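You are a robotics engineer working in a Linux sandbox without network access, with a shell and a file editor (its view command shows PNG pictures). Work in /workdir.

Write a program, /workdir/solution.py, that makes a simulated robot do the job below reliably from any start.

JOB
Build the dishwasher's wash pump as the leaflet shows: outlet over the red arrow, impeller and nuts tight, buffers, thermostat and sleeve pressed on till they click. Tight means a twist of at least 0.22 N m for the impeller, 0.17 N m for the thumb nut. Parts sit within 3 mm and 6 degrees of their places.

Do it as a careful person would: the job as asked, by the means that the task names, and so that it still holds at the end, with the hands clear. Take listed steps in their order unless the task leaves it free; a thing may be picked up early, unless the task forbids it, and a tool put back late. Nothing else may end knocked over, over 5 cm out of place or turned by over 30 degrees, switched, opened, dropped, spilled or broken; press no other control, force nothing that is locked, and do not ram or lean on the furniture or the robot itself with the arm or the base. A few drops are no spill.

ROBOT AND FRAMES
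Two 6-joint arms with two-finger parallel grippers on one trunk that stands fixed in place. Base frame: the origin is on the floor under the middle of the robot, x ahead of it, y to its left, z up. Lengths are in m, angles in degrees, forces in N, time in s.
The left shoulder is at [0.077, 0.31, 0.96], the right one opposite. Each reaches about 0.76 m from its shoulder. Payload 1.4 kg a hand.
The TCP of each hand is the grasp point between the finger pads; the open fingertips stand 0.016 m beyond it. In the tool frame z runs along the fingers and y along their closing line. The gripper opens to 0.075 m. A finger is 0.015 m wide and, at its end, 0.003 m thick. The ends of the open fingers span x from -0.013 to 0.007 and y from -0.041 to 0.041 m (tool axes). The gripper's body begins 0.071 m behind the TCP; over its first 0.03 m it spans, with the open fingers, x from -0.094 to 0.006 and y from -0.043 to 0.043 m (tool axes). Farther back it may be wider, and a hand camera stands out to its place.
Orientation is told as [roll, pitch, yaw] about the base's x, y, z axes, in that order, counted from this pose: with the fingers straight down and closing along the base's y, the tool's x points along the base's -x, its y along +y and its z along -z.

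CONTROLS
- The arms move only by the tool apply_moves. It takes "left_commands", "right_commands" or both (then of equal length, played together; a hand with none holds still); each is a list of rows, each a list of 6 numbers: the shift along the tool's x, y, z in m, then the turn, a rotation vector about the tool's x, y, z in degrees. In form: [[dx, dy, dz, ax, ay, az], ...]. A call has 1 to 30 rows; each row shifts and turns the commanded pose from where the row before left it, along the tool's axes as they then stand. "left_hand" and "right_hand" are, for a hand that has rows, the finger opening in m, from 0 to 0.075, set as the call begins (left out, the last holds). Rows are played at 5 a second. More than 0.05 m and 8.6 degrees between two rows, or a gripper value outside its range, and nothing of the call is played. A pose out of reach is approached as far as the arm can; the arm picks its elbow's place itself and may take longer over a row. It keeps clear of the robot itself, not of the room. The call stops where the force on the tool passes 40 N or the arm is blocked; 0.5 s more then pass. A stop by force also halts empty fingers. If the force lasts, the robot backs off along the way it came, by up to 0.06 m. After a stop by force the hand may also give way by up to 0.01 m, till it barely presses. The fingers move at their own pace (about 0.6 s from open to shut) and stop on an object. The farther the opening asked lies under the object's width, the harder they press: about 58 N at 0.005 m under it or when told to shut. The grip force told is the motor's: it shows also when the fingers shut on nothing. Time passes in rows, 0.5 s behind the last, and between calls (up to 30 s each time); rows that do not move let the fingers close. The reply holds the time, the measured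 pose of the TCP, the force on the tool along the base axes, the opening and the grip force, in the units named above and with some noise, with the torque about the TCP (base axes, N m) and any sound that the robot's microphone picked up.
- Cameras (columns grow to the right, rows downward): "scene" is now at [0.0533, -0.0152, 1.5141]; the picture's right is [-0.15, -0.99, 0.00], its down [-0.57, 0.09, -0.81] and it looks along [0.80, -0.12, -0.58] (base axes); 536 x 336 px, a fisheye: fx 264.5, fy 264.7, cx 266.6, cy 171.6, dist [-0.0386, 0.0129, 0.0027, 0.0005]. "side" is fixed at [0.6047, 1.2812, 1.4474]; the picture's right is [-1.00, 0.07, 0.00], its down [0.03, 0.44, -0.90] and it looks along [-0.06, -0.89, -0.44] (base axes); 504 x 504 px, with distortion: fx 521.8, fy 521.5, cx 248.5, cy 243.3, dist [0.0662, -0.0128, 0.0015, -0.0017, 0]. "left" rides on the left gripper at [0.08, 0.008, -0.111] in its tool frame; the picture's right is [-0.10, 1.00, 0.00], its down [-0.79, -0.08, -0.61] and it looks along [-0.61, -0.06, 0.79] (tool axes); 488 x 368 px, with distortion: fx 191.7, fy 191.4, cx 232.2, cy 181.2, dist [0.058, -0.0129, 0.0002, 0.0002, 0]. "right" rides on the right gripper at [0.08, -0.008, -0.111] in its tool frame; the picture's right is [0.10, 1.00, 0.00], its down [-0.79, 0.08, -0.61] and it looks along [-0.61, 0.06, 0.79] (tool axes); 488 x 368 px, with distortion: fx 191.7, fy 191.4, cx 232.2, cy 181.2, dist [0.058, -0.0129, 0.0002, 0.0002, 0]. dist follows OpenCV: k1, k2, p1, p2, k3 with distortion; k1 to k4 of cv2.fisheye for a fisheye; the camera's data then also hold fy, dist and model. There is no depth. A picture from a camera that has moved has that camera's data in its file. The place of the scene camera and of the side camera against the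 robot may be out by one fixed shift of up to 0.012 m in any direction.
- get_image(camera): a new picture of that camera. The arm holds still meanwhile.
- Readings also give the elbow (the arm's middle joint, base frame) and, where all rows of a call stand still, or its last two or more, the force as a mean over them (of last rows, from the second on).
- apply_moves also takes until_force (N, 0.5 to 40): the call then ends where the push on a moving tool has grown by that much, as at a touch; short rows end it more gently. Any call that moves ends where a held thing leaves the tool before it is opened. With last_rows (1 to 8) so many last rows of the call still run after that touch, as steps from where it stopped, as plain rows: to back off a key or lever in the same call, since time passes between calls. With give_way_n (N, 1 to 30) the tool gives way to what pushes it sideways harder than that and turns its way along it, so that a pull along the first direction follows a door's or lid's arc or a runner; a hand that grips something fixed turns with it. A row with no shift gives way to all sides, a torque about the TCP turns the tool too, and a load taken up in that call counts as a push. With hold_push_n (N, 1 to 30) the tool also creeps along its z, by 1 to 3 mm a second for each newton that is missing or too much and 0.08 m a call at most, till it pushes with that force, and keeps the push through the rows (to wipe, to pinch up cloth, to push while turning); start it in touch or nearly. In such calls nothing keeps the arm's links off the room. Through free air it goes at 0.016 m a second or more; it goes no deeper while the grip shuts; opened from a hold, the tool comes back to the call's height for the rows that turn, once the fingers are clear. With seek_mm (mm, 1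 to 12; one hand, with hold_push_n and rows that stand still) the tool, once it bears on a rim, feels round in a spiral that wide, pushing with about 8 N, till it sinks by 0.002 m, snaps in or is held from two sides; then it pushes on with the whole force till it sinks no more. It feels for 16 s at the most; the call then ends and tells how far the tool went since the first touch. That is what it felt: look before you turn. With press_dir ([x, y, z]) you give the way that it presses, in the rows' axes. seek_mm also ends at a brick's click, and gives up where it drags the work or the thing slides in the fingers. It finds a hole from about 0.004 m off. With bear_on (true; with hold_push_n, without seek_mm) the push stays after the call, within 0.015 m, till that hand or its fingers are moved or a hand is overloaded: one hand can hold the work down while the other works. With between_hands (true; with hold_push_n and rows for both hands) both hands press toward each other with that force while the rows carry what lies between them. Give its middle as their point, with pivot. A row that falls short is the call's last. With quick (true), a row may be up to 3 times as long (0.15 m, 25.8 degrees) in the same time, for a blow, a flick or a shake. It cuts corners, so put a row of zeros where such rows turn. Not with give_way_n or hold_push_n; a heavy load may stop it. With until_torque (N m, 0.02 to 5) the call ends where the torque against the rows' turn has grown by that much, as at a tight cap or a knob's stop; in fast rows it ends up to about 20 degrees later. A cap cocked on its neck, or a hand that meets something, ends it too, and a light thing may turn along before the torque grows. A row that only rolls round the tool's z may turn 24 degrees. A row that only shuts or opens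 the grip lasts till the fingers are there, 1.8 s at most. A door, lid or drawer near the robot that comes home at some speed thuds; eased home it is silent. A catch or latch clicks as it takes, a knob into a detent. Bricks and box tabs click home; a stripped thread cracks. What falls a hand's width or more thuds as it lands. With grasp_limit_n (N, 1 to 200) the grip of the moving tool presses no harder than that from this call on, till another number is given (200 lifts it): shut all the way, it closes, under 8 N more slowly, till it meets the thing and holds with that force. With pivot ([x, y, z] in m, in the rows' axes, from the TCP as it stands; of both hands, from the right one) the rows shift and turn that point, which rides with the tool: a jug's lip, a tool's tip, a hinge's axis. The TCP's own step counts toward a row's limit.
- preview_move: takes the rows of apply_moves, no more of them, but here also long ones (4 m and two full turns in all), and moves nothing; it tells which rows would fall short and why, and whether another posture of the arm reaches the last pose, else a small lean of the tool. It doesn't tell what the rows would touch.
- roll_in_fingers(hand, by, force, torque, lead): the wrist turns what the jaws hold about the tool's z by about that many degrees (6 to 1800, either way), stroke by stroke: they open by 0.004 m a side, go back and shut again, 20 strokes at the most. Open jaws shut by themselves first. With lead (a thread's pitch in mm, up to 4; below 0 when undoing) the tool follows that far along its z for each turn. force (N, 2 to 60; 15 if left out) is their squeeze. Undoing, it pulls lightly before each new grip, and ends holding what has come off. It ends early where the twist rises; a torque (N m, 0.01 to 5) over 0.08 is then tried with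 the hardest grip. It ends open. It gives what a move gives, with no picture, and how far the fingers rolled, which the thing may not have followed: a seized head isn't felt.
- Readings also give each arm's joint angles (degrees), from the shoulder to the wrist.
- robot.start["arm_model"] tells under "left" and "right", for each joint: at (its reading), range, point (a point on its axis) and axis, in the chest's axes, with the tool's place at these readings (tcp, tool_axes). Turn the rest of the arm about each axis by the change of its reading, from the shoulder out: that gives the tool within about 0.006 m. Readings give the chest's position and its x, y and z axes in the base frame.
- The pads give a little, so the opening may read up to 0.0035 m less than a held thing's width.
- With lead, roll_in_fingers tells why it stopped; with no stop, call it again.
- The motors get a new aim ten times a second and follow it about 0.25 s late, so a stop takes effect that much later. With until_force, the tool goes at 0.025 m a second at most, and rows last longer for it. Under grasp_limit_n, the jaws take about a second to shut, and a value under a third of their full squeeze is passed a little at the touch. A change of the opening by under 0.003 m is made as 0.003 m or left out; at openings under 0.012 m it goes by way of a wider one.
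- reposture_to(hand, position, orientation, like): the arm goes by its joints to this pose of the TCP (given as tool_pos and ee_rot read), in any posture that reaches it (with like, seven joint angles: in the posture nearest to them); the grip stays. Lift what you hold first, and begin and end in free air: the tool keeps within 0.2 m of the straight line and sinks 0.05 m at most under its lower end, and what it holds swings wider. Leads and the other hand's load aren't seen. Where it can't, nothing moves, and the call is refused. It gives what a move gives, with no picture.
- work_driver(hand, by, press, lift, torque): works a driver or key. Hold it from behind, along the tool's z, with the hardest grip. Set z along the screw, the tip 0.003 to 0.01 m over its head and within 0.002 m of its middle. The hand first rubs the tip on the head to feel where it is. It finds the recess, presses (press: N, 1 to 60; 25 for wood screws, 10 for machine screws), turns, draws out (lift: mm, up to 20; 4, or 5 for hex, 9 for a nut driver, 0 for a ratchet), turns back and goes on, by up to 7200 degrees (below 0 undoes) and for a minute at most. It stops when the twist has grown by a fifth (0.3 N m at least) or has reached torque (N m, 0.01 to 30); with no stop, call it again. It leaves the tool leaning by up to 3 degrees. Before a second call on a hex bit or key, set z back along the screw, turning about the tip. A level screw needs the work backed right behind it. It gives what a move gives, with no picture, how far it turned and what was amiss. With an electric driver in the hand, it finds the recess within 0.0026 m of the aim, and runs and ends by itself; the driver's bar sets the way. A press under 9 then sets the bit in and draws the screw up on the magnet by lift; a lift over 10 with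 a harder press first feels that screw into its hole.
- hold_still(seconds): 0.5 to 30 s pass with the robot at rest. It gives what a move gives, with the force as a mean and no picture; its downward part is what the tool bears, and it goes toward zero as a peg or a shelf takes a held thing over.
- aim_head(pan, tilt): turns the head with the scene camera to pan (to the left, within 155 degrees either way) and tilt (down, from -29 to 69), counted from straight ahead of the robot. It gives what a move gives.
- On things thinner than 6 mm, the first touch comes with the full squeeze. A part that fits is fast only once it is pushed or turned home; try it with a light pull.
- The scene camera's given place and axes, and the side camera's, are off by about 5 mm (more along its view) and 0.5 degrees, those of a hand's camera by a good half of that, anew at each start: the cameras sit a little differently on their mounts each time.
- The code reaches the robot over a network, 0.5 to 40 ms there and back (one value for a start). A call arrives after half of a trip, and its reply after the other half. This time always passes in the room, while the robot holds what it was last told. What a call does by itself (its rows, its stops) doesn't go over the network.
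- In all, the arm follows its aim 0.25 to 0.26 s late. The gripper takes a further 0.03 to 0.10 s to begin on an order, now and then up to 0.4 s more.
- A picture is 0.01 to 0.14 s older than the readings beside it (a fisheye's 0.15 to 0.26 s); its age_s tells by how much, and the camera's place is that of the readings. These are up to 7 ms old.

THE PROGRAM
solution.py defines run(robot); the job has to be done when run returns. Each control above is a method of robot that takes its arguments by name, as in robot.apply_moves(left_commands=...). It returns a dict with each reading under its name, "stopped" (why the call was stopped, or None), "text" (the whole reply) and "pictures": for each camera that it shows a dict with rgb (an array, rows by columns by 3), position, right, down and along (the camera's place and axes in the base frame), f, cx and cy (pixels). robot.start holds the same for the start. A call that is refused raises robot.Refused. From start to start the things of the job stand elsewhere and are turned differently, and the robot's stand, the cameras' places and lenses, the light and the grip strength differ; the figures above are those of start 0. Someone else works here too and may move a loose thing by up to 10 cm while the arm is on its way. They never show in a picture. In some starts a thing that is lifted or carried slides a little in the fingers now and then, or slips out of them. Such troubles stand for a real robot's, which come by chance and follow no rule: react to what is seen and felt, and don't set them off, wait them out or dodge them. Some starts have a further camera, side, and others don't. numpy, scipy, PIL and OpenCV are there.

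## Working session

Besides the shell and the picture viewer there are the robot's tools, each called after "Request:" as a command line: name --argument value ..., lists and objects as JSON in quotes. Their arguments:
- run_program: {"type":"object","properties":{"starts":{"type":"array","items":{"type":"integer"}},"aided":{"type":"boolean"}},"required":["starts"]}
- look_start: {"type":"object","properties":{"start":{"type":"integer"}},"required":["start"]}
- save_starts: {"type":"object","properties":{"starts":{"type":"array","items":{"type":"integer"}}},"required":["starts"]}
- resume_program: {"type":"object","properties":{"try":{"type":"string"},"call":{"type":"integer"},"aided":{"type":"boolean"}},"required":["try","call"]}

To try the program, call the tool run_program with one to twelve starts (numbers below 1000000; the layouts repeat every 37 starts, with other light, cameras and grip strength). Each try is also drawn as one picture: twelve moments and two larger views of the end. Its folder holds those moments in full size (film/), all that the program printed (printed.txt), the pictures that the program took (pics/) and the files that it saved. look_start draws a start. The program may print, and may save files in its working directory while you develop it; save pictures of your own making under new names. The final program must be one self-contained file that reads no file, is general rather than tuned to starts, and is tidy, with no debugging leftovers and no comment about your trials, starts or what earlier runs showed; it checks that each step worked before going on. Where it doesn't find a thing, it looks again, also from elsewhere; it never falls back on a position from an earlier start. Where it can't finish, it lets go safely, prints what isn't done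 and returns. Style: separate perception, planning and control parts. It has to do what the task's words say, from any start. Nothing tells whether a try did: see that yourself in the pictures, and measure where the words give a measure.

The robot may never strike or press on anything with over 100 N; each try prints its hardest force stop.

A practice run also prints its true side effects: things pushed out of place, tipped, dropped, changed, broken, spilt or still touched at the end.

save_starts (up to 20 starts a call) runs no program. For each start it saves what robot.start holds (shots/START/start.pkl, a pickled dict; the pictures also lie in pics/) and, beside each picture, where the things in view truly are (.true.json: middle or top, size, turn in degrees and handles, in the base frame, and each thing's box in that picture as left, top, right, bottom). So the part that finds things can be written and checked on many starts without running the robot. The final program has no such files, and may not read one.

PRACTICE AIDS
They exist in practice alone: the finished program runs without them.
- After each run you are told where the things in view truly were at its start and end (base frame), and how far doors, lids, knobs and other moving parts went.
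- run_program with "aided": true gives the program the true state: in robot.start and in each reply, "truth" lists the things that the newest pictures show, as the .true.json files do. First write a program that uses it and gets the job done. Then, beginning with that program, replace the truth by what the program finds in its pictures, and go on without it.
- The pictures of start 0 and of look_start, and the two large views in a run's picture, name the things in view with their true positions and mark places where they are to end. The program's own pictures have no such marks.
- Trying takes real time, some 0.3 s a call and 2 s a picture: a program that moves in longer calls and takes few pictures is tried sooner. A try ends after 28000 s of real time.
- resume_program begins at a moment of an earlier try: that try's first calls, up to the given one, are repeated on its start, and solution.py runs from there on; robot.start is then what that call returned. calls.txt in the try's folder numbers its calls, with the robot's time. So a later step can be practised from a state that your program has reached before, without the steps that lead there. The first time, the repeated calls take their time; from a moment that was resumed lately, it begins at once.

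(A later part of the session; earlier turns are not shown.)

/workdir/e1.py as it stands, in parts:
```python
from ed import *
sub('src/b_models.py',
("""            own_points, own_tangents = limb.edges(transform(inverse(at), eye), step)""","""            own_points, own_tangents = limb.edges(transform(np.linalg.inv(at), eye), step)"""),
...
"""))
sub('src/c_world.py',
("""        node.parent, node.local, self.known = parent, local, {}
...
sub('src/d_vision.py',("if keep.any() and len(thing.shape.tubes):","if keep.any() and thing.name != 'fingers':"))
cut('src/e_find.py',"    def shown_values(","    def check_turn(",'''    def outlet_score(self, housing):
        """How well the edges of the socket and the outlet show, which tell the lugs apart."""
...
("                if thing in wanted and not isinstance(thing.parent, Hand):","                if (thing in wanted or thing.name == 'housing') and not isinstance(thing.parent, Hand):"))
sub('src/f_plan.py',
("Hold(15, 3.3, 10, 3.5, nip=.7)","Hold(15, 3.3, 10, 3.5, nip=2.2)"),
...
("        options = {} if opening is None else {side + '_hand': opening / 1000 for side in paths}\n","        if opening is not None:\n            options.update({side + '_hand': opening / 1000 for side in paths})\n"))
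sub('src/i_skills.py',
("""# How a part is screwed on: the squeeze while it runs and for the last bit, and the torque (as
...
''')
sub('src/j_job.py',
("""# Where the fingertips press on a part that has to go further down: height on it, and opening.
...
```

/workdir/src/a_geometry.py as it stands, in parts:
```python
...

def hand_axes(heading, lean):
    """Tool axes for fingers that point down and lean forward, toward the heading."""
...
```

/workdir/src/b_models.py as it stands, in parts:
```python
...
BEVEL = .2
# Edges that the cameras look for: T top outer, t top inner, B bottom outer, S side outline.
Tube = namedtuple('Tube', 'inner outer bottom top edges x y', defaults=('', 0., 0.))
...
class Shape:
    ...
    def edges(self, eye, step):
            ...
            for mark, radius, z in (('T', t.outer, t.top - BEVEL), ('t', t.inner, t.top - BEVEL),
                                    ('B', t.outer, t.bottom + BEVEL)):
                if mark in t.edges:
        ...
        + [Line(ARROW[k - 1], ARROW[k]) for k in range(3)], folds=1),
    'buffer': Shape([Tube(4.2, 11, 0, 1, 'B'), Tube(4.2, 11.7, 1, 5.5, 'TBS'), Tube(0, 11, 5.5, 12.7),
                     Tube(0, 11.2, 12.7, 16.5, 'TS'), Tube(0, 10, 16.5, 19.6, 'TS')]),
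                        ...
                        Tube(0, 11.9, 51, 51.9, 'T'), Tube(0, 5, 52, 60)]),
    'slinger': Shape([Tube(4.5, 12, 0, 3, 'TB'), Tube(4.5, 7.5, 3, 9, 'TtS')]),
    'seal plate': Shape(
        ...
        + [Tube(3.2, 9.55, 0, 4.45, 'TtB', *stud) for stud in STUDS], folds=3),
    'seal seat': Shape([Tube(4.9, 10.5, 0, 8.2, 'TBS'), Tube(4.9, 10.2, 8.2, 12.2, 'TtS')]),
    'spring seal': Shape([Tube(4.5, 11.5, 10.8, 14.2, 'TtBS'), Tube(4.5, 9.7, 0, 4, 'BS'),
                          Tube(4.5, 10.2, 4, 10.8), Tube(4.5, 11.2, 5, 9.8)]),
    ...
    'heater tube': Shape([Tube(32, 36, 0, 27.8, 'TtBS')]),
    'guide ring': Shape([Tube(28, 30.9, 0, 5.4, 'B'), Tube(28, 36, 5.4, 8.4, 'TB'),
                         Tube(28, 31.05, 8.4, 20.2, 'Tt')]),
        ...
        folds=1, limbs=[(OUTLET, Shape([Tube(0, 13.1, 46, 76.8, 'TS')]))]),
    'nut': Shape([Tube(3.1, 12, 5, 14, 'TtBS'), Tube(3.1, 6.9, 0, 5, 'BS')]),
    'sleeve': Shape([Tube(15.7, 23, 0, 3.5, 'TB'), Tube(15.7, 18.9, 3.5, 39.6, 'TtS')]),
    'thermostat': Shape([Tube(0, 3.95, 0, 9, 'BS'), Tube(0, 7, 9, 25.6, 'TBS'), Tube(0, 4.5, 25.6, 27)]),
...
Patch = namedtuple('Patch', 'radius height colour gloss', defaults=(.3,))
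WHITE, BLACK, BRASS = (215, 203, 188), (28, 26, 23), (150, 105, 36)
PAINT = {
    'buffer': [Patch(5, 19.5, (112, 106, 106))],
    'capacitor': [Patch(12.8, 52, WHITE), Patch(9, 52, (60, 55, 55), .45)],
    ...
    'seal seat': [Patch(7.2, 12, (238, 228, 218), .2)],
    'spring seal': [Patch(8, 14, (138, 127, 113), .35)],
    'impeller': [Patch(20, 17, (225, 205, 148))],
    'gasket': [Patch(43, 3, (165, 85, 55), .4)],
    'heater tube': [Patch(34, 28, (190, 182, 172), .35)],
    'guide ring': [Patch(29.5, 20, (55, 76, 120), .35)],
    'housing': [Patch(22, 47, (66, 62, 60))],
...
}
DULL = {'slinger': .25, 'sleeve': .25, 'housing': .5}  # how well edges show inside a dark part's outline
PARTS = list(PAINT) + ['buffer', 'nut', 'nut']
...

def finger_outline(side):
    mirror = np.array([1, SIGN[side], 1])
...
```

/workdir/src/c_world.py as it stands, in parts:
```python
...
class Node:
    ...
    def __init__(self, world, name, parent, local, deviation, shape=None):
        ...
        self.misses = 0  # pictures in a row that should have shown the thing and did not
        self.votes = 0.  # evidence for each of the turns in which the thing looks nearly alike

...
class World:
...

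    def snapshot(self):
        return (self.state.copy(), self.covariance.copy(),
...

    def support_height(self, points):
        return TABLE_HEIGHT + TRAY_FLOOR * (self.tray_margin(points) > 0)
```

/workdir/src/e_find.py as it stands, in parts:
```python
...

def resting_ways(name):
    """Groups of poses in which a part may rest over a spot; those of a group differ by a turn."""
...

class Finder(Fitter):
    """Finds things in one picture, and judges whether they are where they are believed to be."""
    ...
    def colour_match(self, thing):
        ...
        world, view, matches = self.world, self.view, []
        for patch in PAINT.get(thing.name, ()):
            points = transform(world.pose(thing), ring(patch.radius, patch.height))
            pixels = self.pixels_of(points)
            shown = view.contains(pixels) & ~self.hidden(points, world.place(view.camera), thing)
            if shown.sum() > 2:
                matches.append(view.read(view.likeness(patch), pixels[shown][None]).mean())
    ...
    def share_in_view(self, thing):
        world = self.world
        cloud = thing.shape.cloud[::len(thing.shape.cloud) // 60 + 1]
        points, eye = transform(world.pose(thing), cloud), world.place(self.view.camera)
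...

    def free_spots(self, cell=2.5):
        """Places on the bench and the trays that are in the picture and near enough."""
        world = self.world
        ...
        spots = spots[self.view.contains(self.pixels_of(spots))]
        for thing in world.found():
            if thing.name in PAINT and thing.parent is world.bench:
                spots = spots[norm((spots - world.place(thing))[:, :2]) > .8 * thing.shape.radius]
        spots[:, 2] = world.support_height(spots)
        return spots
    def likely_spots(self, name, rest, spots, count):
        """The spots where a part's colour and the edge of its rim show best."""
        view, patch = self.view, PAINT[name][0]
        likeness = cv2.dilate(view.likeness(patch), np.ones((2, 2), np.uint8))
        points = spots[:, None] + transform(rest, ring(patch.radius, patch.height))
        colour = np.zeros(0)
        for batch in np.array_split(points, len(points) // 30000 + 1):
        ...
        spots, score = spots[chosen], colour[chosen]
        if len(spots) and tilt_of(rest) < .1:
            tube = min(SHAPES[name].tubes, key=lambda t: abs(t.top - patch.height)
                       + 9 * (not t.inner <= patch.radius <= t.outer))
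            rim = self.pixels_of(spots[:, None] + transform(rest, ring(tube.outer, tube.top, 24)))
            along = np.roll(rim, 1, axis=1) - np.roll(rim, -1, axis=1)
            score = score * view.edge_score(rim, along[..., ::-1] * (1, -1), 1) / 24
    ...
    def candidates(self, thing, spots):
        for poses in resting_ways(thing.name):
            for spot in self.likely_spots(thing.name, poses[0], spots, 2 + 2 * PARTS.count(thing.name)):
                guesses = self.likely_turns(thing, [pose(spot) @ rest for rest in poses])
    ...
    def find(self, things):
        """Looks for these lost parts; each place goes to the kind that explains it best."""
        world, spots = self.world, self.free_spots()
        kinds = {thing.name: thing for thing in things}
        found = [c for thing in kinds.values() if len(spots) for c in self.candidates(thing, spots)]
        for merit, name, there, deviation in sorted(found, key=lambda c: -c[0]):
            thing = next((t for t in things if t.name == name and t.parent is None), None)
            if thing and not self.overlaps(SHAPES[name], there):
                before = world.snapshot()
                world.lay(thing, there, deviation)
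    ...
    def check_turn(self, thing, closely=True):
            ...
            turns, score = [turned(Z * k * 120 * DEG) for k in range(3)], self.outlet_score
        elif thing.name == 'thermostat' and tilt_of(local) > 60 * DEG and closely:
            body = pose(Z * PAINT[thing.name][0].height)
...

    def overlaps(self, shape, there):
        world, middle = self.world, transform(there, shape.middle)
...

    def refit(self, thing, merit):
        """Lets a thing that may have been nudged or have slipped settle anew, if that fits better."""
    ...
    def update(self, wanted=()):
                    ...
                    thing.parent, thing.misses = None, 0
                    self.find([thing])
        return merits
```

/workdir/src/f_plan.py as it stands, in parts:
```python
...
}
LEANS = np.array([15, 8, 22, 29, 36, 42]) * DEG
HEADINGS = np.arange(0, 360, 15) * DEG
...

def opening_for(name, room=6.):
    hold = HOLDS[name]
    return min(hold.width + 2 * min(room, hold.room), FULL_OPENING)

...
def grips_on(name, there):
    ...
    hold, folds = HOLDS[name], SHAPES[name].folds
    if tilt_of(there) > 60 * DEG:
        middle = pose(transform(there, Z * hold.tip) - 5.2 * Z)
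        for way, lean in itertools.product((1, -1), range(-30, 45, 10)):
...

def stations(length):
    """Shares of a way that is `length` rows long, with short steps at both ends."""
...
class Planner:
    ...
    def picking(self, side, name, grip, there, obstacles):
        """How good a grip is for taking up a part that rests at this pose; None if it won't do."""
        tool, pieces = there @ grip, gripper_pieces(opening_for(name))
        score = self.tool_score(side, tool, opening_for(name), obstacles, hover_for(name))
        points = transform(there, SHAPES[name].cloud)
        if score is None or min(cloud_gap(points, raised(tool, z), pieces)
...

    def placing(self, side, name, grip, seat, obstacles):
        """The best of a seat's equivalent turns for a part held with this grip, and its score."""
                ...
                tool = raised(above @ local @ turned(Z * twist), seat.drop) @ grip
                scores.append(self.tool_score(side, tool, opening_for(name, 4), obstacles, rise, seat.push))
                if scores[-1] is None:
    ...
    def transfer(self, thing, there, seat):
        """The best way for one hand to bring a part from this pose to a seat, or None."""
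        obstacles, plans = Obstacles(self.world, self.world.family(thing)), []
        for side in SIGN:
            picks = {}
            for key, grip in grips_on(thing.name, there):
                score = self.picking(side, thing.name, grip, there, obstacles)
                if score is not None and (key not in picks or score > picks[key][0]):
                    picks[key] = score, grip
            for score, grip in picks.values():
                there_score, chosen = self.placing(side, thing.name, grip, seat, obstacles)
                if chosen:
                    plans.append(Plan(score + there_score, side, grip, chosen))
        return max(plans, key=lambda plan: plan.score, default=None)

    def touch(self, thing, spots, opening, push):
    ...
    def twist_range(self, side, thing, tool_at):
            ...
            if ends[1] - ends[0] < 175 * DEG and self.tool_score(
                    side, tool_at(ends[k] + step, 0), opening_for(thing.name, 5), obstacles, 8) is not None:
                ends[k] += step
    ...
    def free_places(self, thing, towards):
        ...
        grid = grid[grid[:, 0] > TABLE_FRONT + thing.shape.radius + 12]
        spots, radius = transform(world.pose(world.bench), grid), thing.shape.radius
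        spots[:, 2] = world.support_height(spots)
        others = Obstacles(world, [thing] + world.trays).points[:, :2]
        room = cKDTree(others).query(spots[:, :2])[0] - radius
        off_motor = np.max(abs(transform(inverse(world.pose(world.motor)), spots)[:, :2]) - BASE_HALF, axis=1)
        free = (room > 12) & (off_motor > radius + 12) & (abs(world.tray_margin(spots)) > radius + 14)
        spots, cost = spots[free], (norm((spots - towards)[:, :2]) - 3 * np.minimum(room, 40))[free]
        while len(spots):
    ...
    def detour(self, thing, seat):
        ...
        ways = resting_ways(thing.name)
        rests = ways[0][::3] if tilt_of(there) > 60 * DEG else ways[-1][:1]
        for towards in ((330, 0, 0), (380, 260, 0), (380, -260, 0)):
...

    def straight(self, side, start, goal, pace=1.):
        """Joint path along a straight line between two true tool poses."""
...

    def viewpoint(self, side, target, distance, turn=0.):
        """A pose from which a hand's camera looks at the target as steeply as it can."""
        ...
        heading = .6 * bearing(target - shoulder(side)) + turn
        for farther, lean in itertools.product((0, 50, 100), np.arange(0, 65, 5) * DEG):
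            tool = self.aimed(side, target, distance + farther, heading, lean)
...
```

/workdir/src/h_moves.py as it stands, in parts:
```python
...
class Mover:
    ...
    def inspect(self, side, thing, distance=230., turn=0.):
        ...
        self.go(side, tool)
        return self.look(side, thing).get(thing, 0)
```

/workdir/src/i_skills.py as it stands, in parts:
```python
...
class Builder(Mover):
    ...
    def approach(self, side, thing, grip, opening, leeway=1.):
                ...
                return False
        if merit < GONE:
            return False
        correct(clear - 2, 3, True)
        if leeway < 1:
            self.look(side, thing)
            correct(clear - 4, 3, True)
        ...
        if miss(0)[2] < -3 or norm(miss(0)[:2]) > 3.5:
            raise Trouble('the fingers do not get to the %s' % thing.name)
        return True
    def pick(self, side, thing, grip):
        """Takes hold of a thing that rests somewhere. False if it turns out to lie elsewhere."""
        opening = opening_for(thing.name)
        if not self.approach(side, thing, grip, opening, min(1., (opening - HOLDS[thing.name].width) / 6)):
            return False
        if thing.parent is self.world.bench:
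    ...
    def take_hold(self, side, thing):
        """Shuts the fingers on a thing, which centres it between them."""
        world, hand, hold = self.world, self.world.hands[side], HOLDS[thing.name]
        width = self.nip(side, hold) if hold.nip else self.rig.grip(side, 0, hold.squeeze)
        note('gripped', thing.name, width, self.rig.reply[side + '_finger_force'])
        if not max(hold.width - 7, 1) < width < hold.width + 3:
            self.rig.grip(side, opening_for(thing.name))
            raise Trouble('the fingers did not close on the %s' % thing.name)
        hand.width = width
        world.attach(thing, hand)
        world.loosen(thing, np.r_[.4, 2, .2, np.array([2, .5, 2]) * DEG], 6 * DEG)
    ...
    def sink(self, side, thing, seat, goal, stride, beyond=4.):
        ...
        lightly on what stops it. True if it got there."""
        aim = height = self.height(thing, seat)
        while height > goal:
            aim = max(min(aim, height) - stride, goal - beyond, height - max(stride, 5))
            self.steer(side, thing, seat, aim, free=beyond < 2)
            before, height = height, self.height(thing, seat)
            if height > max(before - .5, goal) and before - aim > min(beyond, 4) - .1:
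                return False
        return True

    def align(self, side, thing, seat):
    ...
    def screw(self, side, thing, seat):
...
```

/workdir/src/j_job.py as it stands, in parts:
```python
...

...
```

View /workdir/v/a.png

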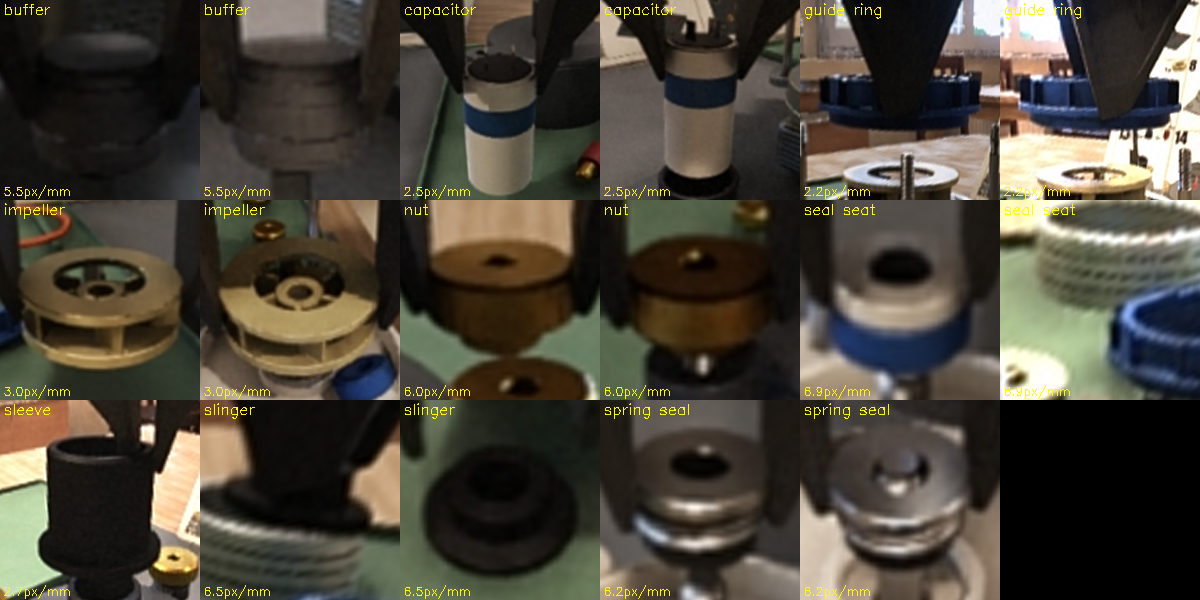

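```bash
cd /workdir && cat > /tmp/e2.py <<'E'
exec(open('/workdir/ed.py').read())
sub('src/a_geometry.py',('''def hand_axes(''','''def is_tipped(a):
    return tilt_of(a) > 60 * DEG


def is_lying(a):
    return abs(a[2, 2]) < .5


def hand_axes('''))
sub('src/b_models.py',
("T top outer, t top inner, B bottom outer, S side outline.","T, t top outer and inner, B, b bottom, S side outline."),
("('B', t.outer, t.bottom + BEVEL)):","('B', t.outer, t.bottom + BEVEL), ('b', t.inner, t.bottom + BEVEL)):"),
("Tube(4.2, 11, 0, 1, 'B')","Tube(4.2, 11, 0, 1, 'Bb')"),
("Tube(4.5, 12, 0, 3, 'TB')","Tube(4.5, 12, 0, 3, 'TBb')"),
("Tube(4.9, 10.5, 0, 8.2, 'TBS')","Tube(4.9, 10.5, 0, 8.2, 'TBbS')"),
("Tube(4.5, 9.7, 0, 4, 'BS')","Tube(4.5, 9.7, 0, 4, 'BbS')"),
("Tube(3.1, 6.9, 0, 5, 'BS')","Tube(3.1, 6.9, 0, 5, 'BbS')"),
("Tube(15.7, 23, 0, 3.5, 'TB')","Tube(15.7, 23, 0, 3.5, 'TBb')"),
("Tube(28, 30.9, 0, 5.4, 'B')","Tube(28, 30.9, 0, 5.4, 'Bb')"),
("WHITE, BLACK, BRASS = (215, 203, 188), (28, 26, 23), (150, 105, 36)",
 "WHITE, GREY, BLACK, STEEL = (215, 203, 188), (112, 106, 106), (28, 26, 23), (138, 127, 113)\nBRASS, CREAM, BLUE, NAVY = (150, 105, 36), (225, 205, 148), (45, 90, 155), (55, 76, 120)"),
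("Patch(5, 19.5, (112, 106, 106))","Patch(5, 19.5, GREY)"),
("Patch(8, 14, (138, 127, 113), .35)","Patch(8, 14, STEEL, .35)"),
("Patch(20, 17, (225, 205, 148))","Patch(20, 17, CREAM)"),
("Patch(29.5, 20, (55, 76, 120), .35)","Patch(29.5, 20, NAVY, .35)"),
("""DULL = {""","""# The tilts (degrees) at which a part that has fallen may come to rest, with the colours that show then.
TIPPED = {
    'buffer': {90: [Patch(11.3, 10, GREY, .4)], 180: [Patch(7.5, 0, GREY, .4)]},
    'capacitor': {90: [Patch(14, 18, WHITE), Patch(14, 38, BLUE, .4)]},
    'slinger': {180: [Patch(8.3, 0, BLACK, .4)]},
    'seal seat': {90: [Patch(10.5, 4, BLUE, .4), Patch(10.2, 10.3, WHITE)], 180: [Patch(7.7, 0, BLUE, .4)]},
    'spring seal': {90: [Patch(11.3, 10, STEEL, .6), Patch(9.7, 2, BLACK, .5)], 180: [Patch(7, 0, BLACK, .5)]},
    'impeller': {180: [Patch(18, 0, CREAM)]},
    'guide ring': {180: [Patch(29.5, 0, NAVY, .35)]},
    'nut': {90: [Patch(12, 9.5, BRASS, .5)], 180: [Patch(9.5, 5, BRASS, .5)]},
    'sleeve': {96: [Patch(18.9, 20, BLACK, .4)], 180: [Patch(19.3, 0, BLACK, .4)]},
}
DULL = {"""),
('''def finger_outline(side):''','''def rest_tilts(name):
    return np.array([0, *TIPPED.get(name, ())]) * DEG


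def rest_tilt(name, tilt):
    """The tilt at which a part comes to rest if it is let go at this one."""
    return min(rest_tilts(name), key=lambda rest: abs(rest - tilt))


def paint_of(name, there):
    """The patches that show on a part in this pose."""
    return TIPPED.get(name, {}).get(round(rest_tilt(name, tilt_of(there)) / DEG), PAINT.get(name, ()))


def grounded(name, there):
    """The pose raised or lowered so that the part's lowest point is at z = 0."""
    return raised(there, -transform(there, SHAPES[name].cloud)[:, 2].min())


def resting_ways(name, fallen=False):
    """Groups of poses in which a part may rest over a spot; those of a group differ by a turn."""

    def tipped(tilt):
        rest = turned(Y * tilt * DEG)
        rest = grounded(name, rest @ pose(-Z * paint_of(name, rest)[0].height))
        return [turned(Z * a * DEG) @ rest for a in range(0, 360 if is_lying(rest) else 1, 20)]

    if name == 'thermostat':
        return [tipped(90), [pose(Z)]]
    if name == 'gasket':
        return [[pose(Z * GASKET_RAILS)], [pose()]]
    folds = SHAPES[name].folds
    upright = [turned(Z * a * DEG) for a in range(0, 360 // folds if folds else 1, 12)]
    return [upright] + [tipped(tilt) for tilt in TIPPED.get(name, ()) if fallen]


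def finger_outline(side):'''))
sub('src/c_world.py',
("""        self.votes = 0.""","""        self.fallen = False  # it may lie any way up, and anywhere
        self.votes = 0."""),
('''    def snapshot(self):''','''    def lose(self, thing):
        """A thing has fallen, and it isn't known where to."""
        thing.parent, thing.fallen, self.known = None, True, {}

    def snapshot(self):'''),
('''    def support_height(self, points):
        return TABLE_HEIGHT + TRAY_FLOOR * (self.tray_margin(points) > 0)
''','''    def motor_margin(self, points):
        """How far points lie inside the outline of the motor's base."""
        return np.min(BASE_HALF - abs(transform(inverse(self.pose(self.motor)), points)[..., :2]), axis=-1)

    def support_height(self, points):
        return TABLE_HEIGHT + np.where(self.motor_margin(points) > 0, BASE_TOP,
                                       TRAY_FLOOR * (self.tray_margin(points) > 0))

    def set_over(self, thing, there, place):
        """A pose shifted so that a part rests on what lies under a place, with its middle over it."""
        there = grounded(thing.name, there)
        shift = (place - transform(there, thing.shape.middle)) * (1, 1, 0)
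        return pose(shift + Z * self.support_height(place)) @ there
'''))
cut('src/e_find.py','def resting_ways(name):','class Finder(Fitter):','')
sub('src/e_find.py',
('''        for patch in PAINT.get(thing.name, ()):
            points = transform(world.pose(thing), ring(patch.radius, patch.height))
            pixels = self.pixels_of(points)
            shown = view.contains(pixels) & ~self.hidden(points, world.place(view.camera), thing)
''','''        there, eye = world.pose(thing), world.place(view.camera)
        for patch in paint_of(thing.name, there):
            points = transform(there, ring(patch.radius, patch.height))
            pixels = self.pixels_of(points)
            shown = view.contains(pixels) & ~self.hidden(points, eye, thing)
            if is_lying(there):
                shown[np.argsort(norm(points - eye))[4:]] = False
'''),
('''    def free_spots(self, cell=2.5):
        """Places on the bench and the trays that are in the picture and near enough."""''',
'''    def vacant(self, places, radius, fallen):
        """At which places could a part of this radius lie, among the things that have been found?
        Only one that has fallen gets into a ring or onto the motor's base."""
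        world = self.world
        if fallen:
            points = np.concatenate([transform(world.pose(thing), thing.shape.cloud) for thing in world.found()
                                     if thing not in world.trays and not isinstance(thing.parent, Hand)])
            points = points[points[:, 2] > world.support_height(points) + 1]
            return cKDTree(points[:, :2]).query(places[:, :2])[0] > 4
        result = world.motor_margin(places) < 0
        for other in world.parts:
            if other.parent is world.bench:
                apart = norm((places - transform(world.pose(other), other.shape.middle))[:, :2])
                result &= apart > .8 * (min(radius, 46) + min(other.shape.radius, 46))
        return result

    def free_spots(self, fallen, cell=2.5):
        """Vacant places on the bench and the trays that are in the picture and near enough."""'''),
('''        for thing in world.found():
            if thing.name in PAINT and thing.parent is world.bench:
                spots = spots[norm((spots - world.place(thing))[:, :2]) > .8 * thing.shape.radius]
''','''        spots = spots[self.vacant(spots, 0, fallen)]
'''),
('''        view, patch = self.view, PAINT[name][0]
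        likeness = cv2.dilate(view.likeness(patch), np.ones((2, 2), np.uint8))
        points = spots[:, None] + transform(rest, ring(patch.radius, patch.height))
''','''        view, patch = self.view, paint_of(name, rest)[0]
        likeness = cv2.dilate(view.likeness(patch), np.ones((2, 2), np.uint8))
        if is_lying(rest):
            points = spots[:, None] + transform(rest, Z * patch.height) + ring(2.5, .7 * patch.radius)
        else:
            points = spots[:, None] + transform(rest, ring(patch.radius, patch.height))
'''),
('''        if len(spots) and tilt_of(rest) < .1:
            tube = min(SHAPES[name].tubes, key=lambda t: abs(t.top - patch.height)
                       + 9 * (not t.inner <= patch.radius <= t.outer))
            rim = self.pixels_of(spots[:, None] + transform(rest, ring(tube.outer, tube.top, 24)))
''','''        if len(spots) and not is_lying(rest):
            faces = [(t.bottom if is_tipped(rest) else t.top, t) for t in SHAPES[name].tubes]
            level, tube = min(faces, key=lambda face: abs(face[0] - patch.height)
                              + 9 * (not face[1].inner <= patch.radius <= face[1].outer))
            rim = self.pixels_of(spots[:, None] + transform(rest, ring(tube.outer, level, 24)))
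'''),
('''        for poses in resting_ways(thing.name):
            for spot in self.likely_spots(thing.name, poses[0], spots, 2 + 2 * PARTS.count(thing.name)):''',
'''        count = 2 + 2 * PARTS.count(thing.name) + 3 * thing.fallen
        for poses in resting_ways(thing.name, thing.fallen):
            for spot in self.likely_spots(thing.name, poses[0], spots, count):'''),
('''        world, spots = self.world, self.free_spots()
        kinds = {thing.name: thing for thing in things}
        found = [c for thing in kinds.values() if len(spots) for c in self.candidates(thing, spots)]
        for merit, name, there, deviation in sorted(found, key=lambda c: -c[0]):
            thing = next((t for t in things if t.name == name and t.parent is None), None)
            if thing and not self.overlaps(SHAPES[name], there):
''','''        world, things = self.world, sorted(things, key=lambda thing: not thing.fallen)
        kinds = {thing.name: thing for thing in reversed(things)}
        spots = {fallen: self.free_spots(fallen) for fallen in {thing.fallen for thing in things}}
        found = [candidate for thing in kinds.values() if len(spots[thing.fallen])
                 for candidate in self.candidates(thing, spots[thing.fallen])]
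        for merit, name, there, deviation in sorted(found, key=lambda c: -c[0]):
            thing = next((t for t in things if t.name == name and t.parent is None), None)
            if thing and self.vacant(transform(there, [thing.shape.middle]), thing.shape.radius, thing.fallen)[0]:
'''),
("elif thing.name == 'thermostat' and tilt_of(local) > 60 * DEG and closely:","elif thing.name == 'thermostat' and is_lying(local) and closely:"),
('''                    self.find([thing])
        return merits''','''                    self.find([thing])
                    thing.fallen |= thing.parent is None
        return merits'''),
)
cut('src/e_find.py','    def overlaps(self','    def refit(self','''    def find_on_seat(self, thing, seat):
        """Looks for a lost part along the way down its seat. True if it is there."""
        world, deviation = self.world, spread(1, 2.5, 2, 1)
        guesses = [raised(world.pose(seat.base) @ seat.local, height) for height in np.arange(0, seat.gate, 5)]
        merit, there = self.best_fit(thing, guesses, deviation)
        note('on seat', thing.name, merit)
        if merit > SEEN:
            world.put(thing, seat.base, inverse(world.pose(seat.base)) @ there, deviation)
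        return merit > SEEN

    def weigh_rests(self, thing, rivals):
        """Takes the likeliest way in which a fallen part lies, by this picture and by earlier ones.
        The rivals, which are handed on from one picture to the next, are summed merits with poses."""
        world, deviation = self.world, spread(3, .4, 1, 6)
        middle = transform(world.pose(thing), thing.shape.middle)
        thing.parent, world.known = None, {}
        self.update()
        for poses in [] if rivals else resting_ways(thing.name, fallen=True):
            guesses = self.likely_turns(thing, [world.set_over(thing, rest, middle) for rest in poses])
            merit, there = self.best_fit(thing, guesses, deviation)
            there = guesses[0] if there is None else there
            centre = pose(transform(there, thing.shape.middle))
            rivals = rivals + [(0, centre @ turned(Z * turn) @ inverse(centre) @ there)
                               for turn in (0, np.pi)[:1 + is_lying(there)]]
        fits = [self.best_fit(thing, [there], deviation) for _, there in rivals]
        rivals = sorted(((score + merit, there if fitted is None else fitted)
                         for (score, there), (merit, fitted) in zip(rivals, fits)), key=lambda rival: -rival[0])
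        note('rests', thing.name, [(round(score, 2), round(tilt_of(there) / DEG), round(bearing(there[:, 2]) / DEG)) for score, there in rivals])
        world.lay(thing, rivals[0][1], deviation)
        self.merit(thing)
        return rivals

''')
# ---- planning
sub('src/f_plan.py',
("""LEANS = np""","""# How a tipped part is held; its `tip` is the place on its axis that the pads are set on.
TIPPED_HOLDS = {
    'buffer': Hold(22.6, 10, 30), 'capacitor': Hold(28, 28, 30), 'slinger': Hold(24, 1.5, 10, 4, nip=3),
    'seal seat': Hold(20.6, 6, 30), 'spring seal': Hold(23, 9, 35), 'impeller': Hold(52, 8.5, 34),
    'guide ring': Hold(72, 7, 20), 'nut': Hold(24, 9.5, 40), 'sleeve': Hold(37.8, 20, 10, nip=6),
}
PAD = np.array([-.5, 0, 13.])  # the point of the pads about which a tipped part is righted
RIGHTING_LEANS = np.array([-34, -27, -18, 0, 20, 30, 38, 45]) * DEG
LEANS = np"""),
('''def opening_for(name, room=6.):
    hold = HOLDS[name]
    return min''','''def hold_for(name, there):
    return TIPPED_HOLDS[name] if name in TIPPED_HOLDS and is_tipped(there) else HOLDS[name]


def opening_for(hold, room=6.):
    return min'''),
("    if tilt_of(there) > 60 * DEG:\n        middle","    if is_lying(there):\n        middle"),
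('''def stations(length):''','''def righting_grips(name, there):
    """Tool poses in the frame of a tipped part whose fingers close across its axis, at their
    lowest and a little higher. Grips under one key differ only by a turn about the axis."""
    middle = transform(there, Z * TIPPED_HOLDS[name].tip)
    headings = [bearing(way * there[:3, 2]) for way in (1, -1)] if is_lying(there) else HEADINGS
    for heading, lean, higher in itertools.product(headings, RIGHTING_LEANS, (0, 2.5)):
        tool = pose(middle + Z * higher, hand_axes(heading, lean)) @ pose(-PAD)
        yield (heading * is_lying(there), lean, higher), inverse(there) @ tool


def releases(name, grip, opening, tilts):
    """The ways to let go of a held part so that it comes to rest at one of these tilts, the
    gentlest first: how rough each is, and the part's pose then over a spot at the origin."""
    corners = np.concatenate([transform(inverse(shift), hull.corners) for hull, shift in gripper_pieces(opening)])
    ways, shape = [], SHAPES[name]
    for lean in np.arange(-57, 67, 3) * DEG:
        tool = pose(axes=hand_axes(0, lean))
        there = tool @ inverse(grip)
        rests = {rest_tilt(name, tilt_of(there) + leeway) for leeway in (-10 * DEG, 10 * DEG)}
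        if len(rests) == 1 and min(rests) in tilts:
            foot = transform(there, shape.cloud)[:, 2].min()
            floor = min(foot, np.min(transform(tool, corners)[:, 2] - np.where(corners[:, 2] > 5, .5, 5)))
            shift = transform(there, shape.middle) * (1, 1, 0) + Z * floor
            ways.append((abs(tilt_of(there) - min(rests)) / (5 * DEG) + (foot - floor) / 3, pose(-shift) @ there))
    return sorted(ways, key=lambda way: way[0])


def stations(length):'''),
('''        tool, pieces = there @ grip, gripper_pieces(opening_for(name))
        score = self.tool_score(side, tool, opening_for(name), obstacles, hover_for(name))
''','''        tool, opening = there @ grip, opening_for(hold_for(name, there))
        score, pieces = self.tool_score(side, tool, opening, obstacles, hover_for(name)), gripper_pieces(opening)
'''),
("opening_for(name, 4), obstacles","opening_for(HOLDS[name], 4), obstacles"),
('''        obstacles, plans = Obstacles(self.world, self.world.family(thing)), []
        for side in SIGN:
            picks = {}
            for key, grip in grips_on(thing.name, there):
                score = self.picking(side, thing.name, grip, there, obstacles)
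                if score is not None and (key not in picks or score > picks[key][0]):
                    picks[key] = score, grip
            for score, grip in picks.values():
                there_score, chosen = self.placing(side, thing.name, grip, seat, obstacles)
                if chosen:
                    plans.append(Plan(score + there_score, side, grip, chosen))
        return max(plans, key=lambda plan: plan.score, default=None)
''','''        obstacles, plans = Obstacles(self.world, self.world.family(thing)), []
        for pick in self.picks(thing.name, there, grips_on(thing.name, there), obstacles):
            score, chosen = self.placing(pick.side, thing.name, pick.grip, seat, obstacles)
            if chosen:
                plans.append(pick._replace(score=pick.score + score, seat=chosen))
        return max(plans, key=lambda plan: plan.score, default=None)
'''),
('''    def placing(self''','''    def picks(self, name, there, grips, obstacles):
        """For each hand the best of each kind of grip, as plans without a seat."""
        best = {}
        for (kind, grip), side in itertools.product(grips, SIGN):
            score = self.picking(side, name, grip, there, obstacles)
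            if score is not None and ((side, kind) not in best or score > best[side, kind].score):
                best[side, kind] = Plan(score, side, grip, None)
        return list(best.values())

    def placing(self'''),
("opening_for(thing.name, 5), obstacles","opening_for(HOLDS[thing.name], 5), obstacles"),
('''        spots, radius = transform(world.pose(world.bench), grid), thing.shape.radius
''','''        spots, radius = transform(world.pose(world.bench), grid), max(thing.shape.radius, thing.shape.height / 2)
'''),
('''        off_motor = np.max(abs(transform(inverse(world.pose(world.motor)), spots)[:, :2]) - BASE_HALF, axis=1)
        free = (room > 12) & (off_motor > radius + 12) & (abs(world.tray_margin(spots)) > radius + 14)
''','''        free = (room > 12) & (world.motor_margin(spots) < -radius - 12) & (abs(world.tray_margin(spots)) > radius + 14)
'''),
("rests = ways[0][::3] if tilt_of(there) > 60 * DEG else","rests = ways[0][::3] if is_lying(there) else"),
("                    if tilt_of(there) > 60 * DEG:\n","                    if is_lying(there):\n"),
('''    def straight(self''','''    def setting_down(self, side, thing, grip, release, spots, obstacles):
        """The best seat on the bench for a part that is let go in this way, and its score. A part
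        that stays on its side is best laid across the arm, where it is easy to take up again."""
        world, best = self.world, (None, None)
        for (rank, spot), heading in itertools.product(enumerate(spots), HEADINGS):
            there = pose(spot) @ turned(Z * heading) @ release
            score = self.tool_score(side, there @ grip, opening_for(HOLDS[thing.name]), obstacles, HOVER)
            if score is not None:
                along = abs(there[:3, 2] @ polar(1, bearing(spot - shoulder(side))))
                score -= self.strain(side, there @ grip) + .3 * rank + 4 * along * is_lying(there)
                if best[0] is None or score > best[0]:
                    best = score, Seat(world.bench, inverse(world.pose(world.bench)) @ there)
        return best

    def places_near_arm(self, side, thing, count):
        return list(itertools.islice(self.free_places(thing, (390, 270 * SIGN[side], 0)), count))

    def righting(self, thing):
        """The best way to set a tipped part down nearer to upright or, failing that, at a place
        where that is easier; None if it can't be taken up at all."""
        there, obstacles = self.world.pose(thing), Obstacles(self.world, [thing])
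        picks = self.picks(thing.name, there, righting_grips(thing.name, there), obstacles)
        spots = {side: self.places_near_arm(side, thing, 5) for side in SIGN}
        tilts, now = rest_tilts(thing.name), rest_tilt(thing.name, tilt_of(there))
        opening = opening_for(TIPPED_HOLDS[thing.name])
        for goals, roughest in ((tilts[tilts < now], 8 if is_lying(there) else 35), ([now], 8)):
            ways = [(pick.score / 2 - roughness, pick, release) for pick in picks
                    for roughness, release in releases(thing.name, pick.grip, opening, goals)[:3]
                    if roughness < roughest]
            for score, pick, release in sorted(ways, key=lambda way: -way[0])[:24]:
                seat = self.setting_down(pick.side, thing, pick.grip, release, spots[pick.side], obstacles)[1]
                if seat:
                    return pick._replace(score=score, seat=seat)
        return None

    def clearing(self, thing):
        """A loose part that lies close to this one, and a plan that moves it away; or None."""
        world = self.world

        def gap(other):
            return norm((world.place(other) - world.place(thing))[:2]) - other.shape.radius - thing.shape.radius

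        for other in sorted((part for part in world.parts if part is not thing and part.parent is world.bench
                             and not is_tipped(part.local) and gap(part) < 25), key=gap):
            for spot in itertools.islice(self.free_places(other, world.place(other)), 8):
                if norm(spot - world.place(thing)) > other.shape.radius + thing.shape.radius + 45:
                    seat = Seat(world.bench, inverse(world.pose(world.bench)) @ pose(spot))
                    plan = self.transfer(other, world.pose(other), seat)
                    if plan:
                        return other, plan
        return None

    def straight(self'''),
('''    def viewpoint(self, side, target, distance, turn=0.):''','''    def viewpoint(self, side, target, distance, turn=0., least_lean=0.):'''),
("np.arange(0, 65, 5) * DEG):","np.arange(least_lean, 62 * DEG, 5 * DEG)):"),
)
sub('src/h_moves.py',
('''        return self.look(side, thing).get(thing, 0)
''','''        return self.look(side, thing).get(thing, 0)

    def search(self, thing, seat):
        """Takes a thing to have fallen, and looks for it on its seat and around where it was last."""
        world, site = self.world, self.world.place(thing)
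        near_seat = norm((site - transform(world.pose(seat.base), seat.local[:3, 3]))[:2]) < 30
        site[2] = world.support_height(site)
        world.lose(thing)
        for side, turn in itertools.product(sorted(SIGN, key=lambda side: norm(site - shoulder(side))), (-30, 30)):
            tool = self.planner.viewpoint(side, site, 270, turn * DEG)
            if tool is not None and thing.parent is None:
                self.go(side, tool, FULL_OPENING)
                finder = Finder(world, self.rig.picture(side))
                finder.update()
                if not (near_seat and finder.find_on_seat(thing, seat)):
                    finder.find([thing])
                note('search', thing.name, thing.parent and world.pose(thing)[:3, 2:].T, true_of(thing) if thing.parent else '')

    def examine(self, thing):
        """Looks at a fallen part from several sides to tell which way up it lies."""
        world, rivals, count = self.world, [], 0
        middle = transform(world.pose(thing), thing.shape.middle)
        for side, turn in itertools.product(sorted(SIGN, key=lambda side: norm(middle - shoulder(side))), (-50, 50, 0)):
            tool = self.planner.viewpoint(side, middle, 160, turn * DEG, 20 * DEG)
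            if tool is not None:
                self.go(side, tool, FULL_OPENING)
                rivals, count = Finder(world, self.rig.picture(side)).weigh_rests(thing, rivals), count + 1
                if count > 3 or count > 1 and (len(rivals) < 2 or rivals[0][0] > rivals[1][0] + .12):
                    break
        thing.fallen = is_tipped(thing.local)
        if count and rivals[0][0] / count < (SEEN + GONE) / 2:
            world.lose(thing)
        note('examined', thing.name, thing.parent and world.pose(thing)[:3, 2:].T, true_of(thing) if thing.parent else '')
'''))
sub('src/i_skills.py',
('''        opening = opening_for(thing.name)
        if not self.approach(side, thing, grip, opening, min(1., (opening - HOLDS[thing.name].width) / 6)):
''','''        hold = hold_for(thing.name, self.world.pose(thing))
        if not self.approach(side, thing, grip, opening_for(hold), min(1., (opening_for(hold) - hold.width) / 6)):
'''),
("        world, hand, hold = self.world, self.world.hands[side], HOLDS[thing.name]\n","        world, hand, hold = self.world, self.world.hands[side], hold_for(thing.name, self.world.pose(thing))\n"),
('''            self.rig.grip(side, opening_for(thing.name))
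            raise Trouble('the fingers did not close on the %s' % thing.name)
        hand.width = width
''','''            self.rig.grip(side, opening_for(hold))
            thing.fallen = True
            raise Trouble('the fingers did not close on the %s' % thing.name)
        hand.width = width
'''),
('''            raise Trouble('the fingers do not get to the %s' % thing.name)''','''            thing.fallen = True
            raise Trouble('the fingers do not get to the %s' % thing.name)'''),
('''            snug = max(torques[-2:]) > SNUG and self.height(thing, seat) < 3.5
            step = min(angle - low, 15 * DEG if snug else np.inf)
            torques.append(self.turn(side, arc(angle, angle - step, self.height(thing, seat) - .5), 2.5 * (not snug)))
''','''            height = self.height(thing, seat)
            snug = (max(torques[-2:]) > SNUG or len(torques) < 4) and height < 3.5
            longest = (15 if snug else 95 if height < 2 else 360) * DEG
            step = (angle - low) / np.ceil((angle - low) / longest)
            try:
                torques.append(self.turn(side, arc(angle, angle - step, height - .5), 2.5 * (not snug)))
            except Slipped:
                rig.grip(side, opening_for(HOLDS[thing.name]))
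                world.put(thing, seat.base, raised(seat.local, height), spread(.5, 1, .5, 0))
                raise
'''),
('''        self.let_go(side, thing, seat)
        self.lift(side, hover_for(thing.name))
        self.look(side, thing)
''','''        self.let_go(side, thing, seat)
        there = self.world.pose(self.world.bench) @ seat.local
        toppling = rest_tilt(thing.name, tilt_of(there)) - tilt_of(there)
        if thing.name in TIPPED and (is_tipped(there) or abs(toppling) > 4 * DEG):
            rest = turned(polar(toppling, bearing(there[:, 2]) + 90 * DEG)) @ there
            middle = transform(self.world.pose(thing), thing.shape.middle)
            self.world.lay(thing, self.world.set_over(thing, rest, middle), spread(4, .4, 1, 6))
            thing.fallen = True
        self.lift(side, hover_for(thing.name))
        self.look(side, thing)
'''))
cut('src/j_job.py','    def choose(self','    def seat_to_suit','''    def choose(self, name, seat):
        """The next move toward having a part of this kind on its seat: a thing and the plan for it.
        The part may have to be righted, or go by way of a free place, or have a neighbour moved."""
        world, planner = self.world, self.planner
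        things = sorted(self.loose(name), key=lambda thing: (
            thing.fallen, round(tilt_of(thing.local) / .3), norm(world.place(thing)[:2])))
        for thing in things:
            if thing.fallen and thing.parent is world.bench:
                self.examine(thing)
            if thing.parent is None:
                raise Trouble('the %s is not where it seemed to be' % name)
            if name in TIPPED and is_tipped(thing.local):
                plan = planner.righting(thing)
            else:
                plan = planner.transfer(thing, world.pose(thing), seat) or planner.detour(thing, seat)
            if plan:
                return thing, plan
        for move in filter(None, map(planner.clearing, things)):
            return move
        if things:
            raise Trouble('no hand can bring the %s to its place' % name)
        for part in world.parts:
            part.fallen |= part.parent is None
        raise Lost('the %s is not to be found' % name)

''')
cut('src/j_job.py','    def put_away(self','    def still_holds','''    def put_away(self, side, thing):
        """Sets a held part down at a free place, or where it came from, as gently as the hand can."""
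        world, planner = self.world, self.planner
        spots, grip = planner.places_near_arm(side, thing, 10), inverse(thing.local)
        if thing in self.origins:
            spots.append(transform(world.pose(world.bench) @ self.origins[thing], thing.shape.middle))
            spots[-1][2] = world.support_height(spots[-1])
        for _, release in releases(thing.name, grip, world.hands[side].opening + 10, rest_tilts(thing.name))[:4]:
            seat = planner.setting_down(side, thing, grip, release, spots, Obstacles(world))[1]
            if seat:
                return self.put_down(side, thing, seat)
        raise Trouble('there is no place to set the %s down' % thing.name)

''')
sub('src/j_job.py',
("        for _ in range(5):\n            self.survey","        for _ in range(7):\n            self.survey"),
('''        world = self.world
        self.planner.arm_gap += 10''','''        world, dropped = self.world, []
        self.planner.arm_gap += 10'''),
('''                thing.parent = None
            elif thing and isinstance(trouble, Slipped):''','''                dropped.append((thing, world.place(thing)))
                world.lose(thing)
            elif thing and isinstance(trouble, Slipped):'''),
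('''            self.rise(side)
        self.find_motor()
''','''            self.rise(side)
        for thing, site in dropped:
            self.search(thing, site, seat)
        self.find_motor()
'''),
('''        if merit < GONE:
            thing.parent = None
            return False
''','''        if merit < GONE:
            self.search(thing, self.world.place(thing), seat)
            if thing.parent is not seat.base:
                return False
'''),
('''        if thing is None:
            side, thing, seat = self.fetch(step.part, seat)
''','''        if thing is None:
            side, thing, seat = self.fetch(step.part, seat)
            thing.fallen = False
'''))
sub('src/h_moves.py',
('''    def search(self, thing, seat):
        """Takes a thing to have fallen, and looks for it on its seat and around where it was last."""
        world, site = self.world, self.world.place(thing)
''','''    def search(self, thing, site, seat):
        """Takes a thing to have fallen at a site, and looks for it on its seat and around there."""
        world = self.world
'''),
('''        site[2] = world.support_height(site)
        world.lose''','''        site = np.r_[site[:2], world.support_height(site)]
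        world.lose'''))
sub('src/b_models.py',('''    return np.array([0, *TIPPED.get(name, ())]) * DEG''','''    return np.array([90] if name == 'thermostat' else [0, *TIPPED.get(name, ())]) * DEG'''))
E
python /tmp/e2.py && grep -n "opening_for(" src/*.py | cut -c1-170; ./mk.sh x7.py
```

```text
src/f_plan.py:47:def opening_for(hold, room=6.):
src/f_plan.py:226:        tool, opening = there @ grip, opening_for(hold_for(name, there))
src/f_plan.py:258:                scores.append(self.tool_score(side, tool, opening_for(HOLDS[name], 4), obstacles, rise, seat.push))
src/f_plan.py:293:                    side, tool_at(ends[k] + step, 0), opening_for(HOLDS[thing.name], 5), obstacles, 8) is not None:
src/f_plan.py:338:            score = self.tool_score(side, there @ grip, opening_for(HOLDS[thing.name]), obstacles, HOVER)
src/f_plan.py:356:        opening = opening_for(TIPPED_HOLDS[thing.name])
src/i_skills.py:71:        if not self.approach(side, thing, grip, opening_for(hold), min(1., (opening_for(hold) - hold.width) / 6)):
src/i_skills.py:97:            self.rig.grip(side, opening_for(hold))
src/i_skills.py:368:                rig.grip(side, opening_for(HOLDS[thing.name]))
```

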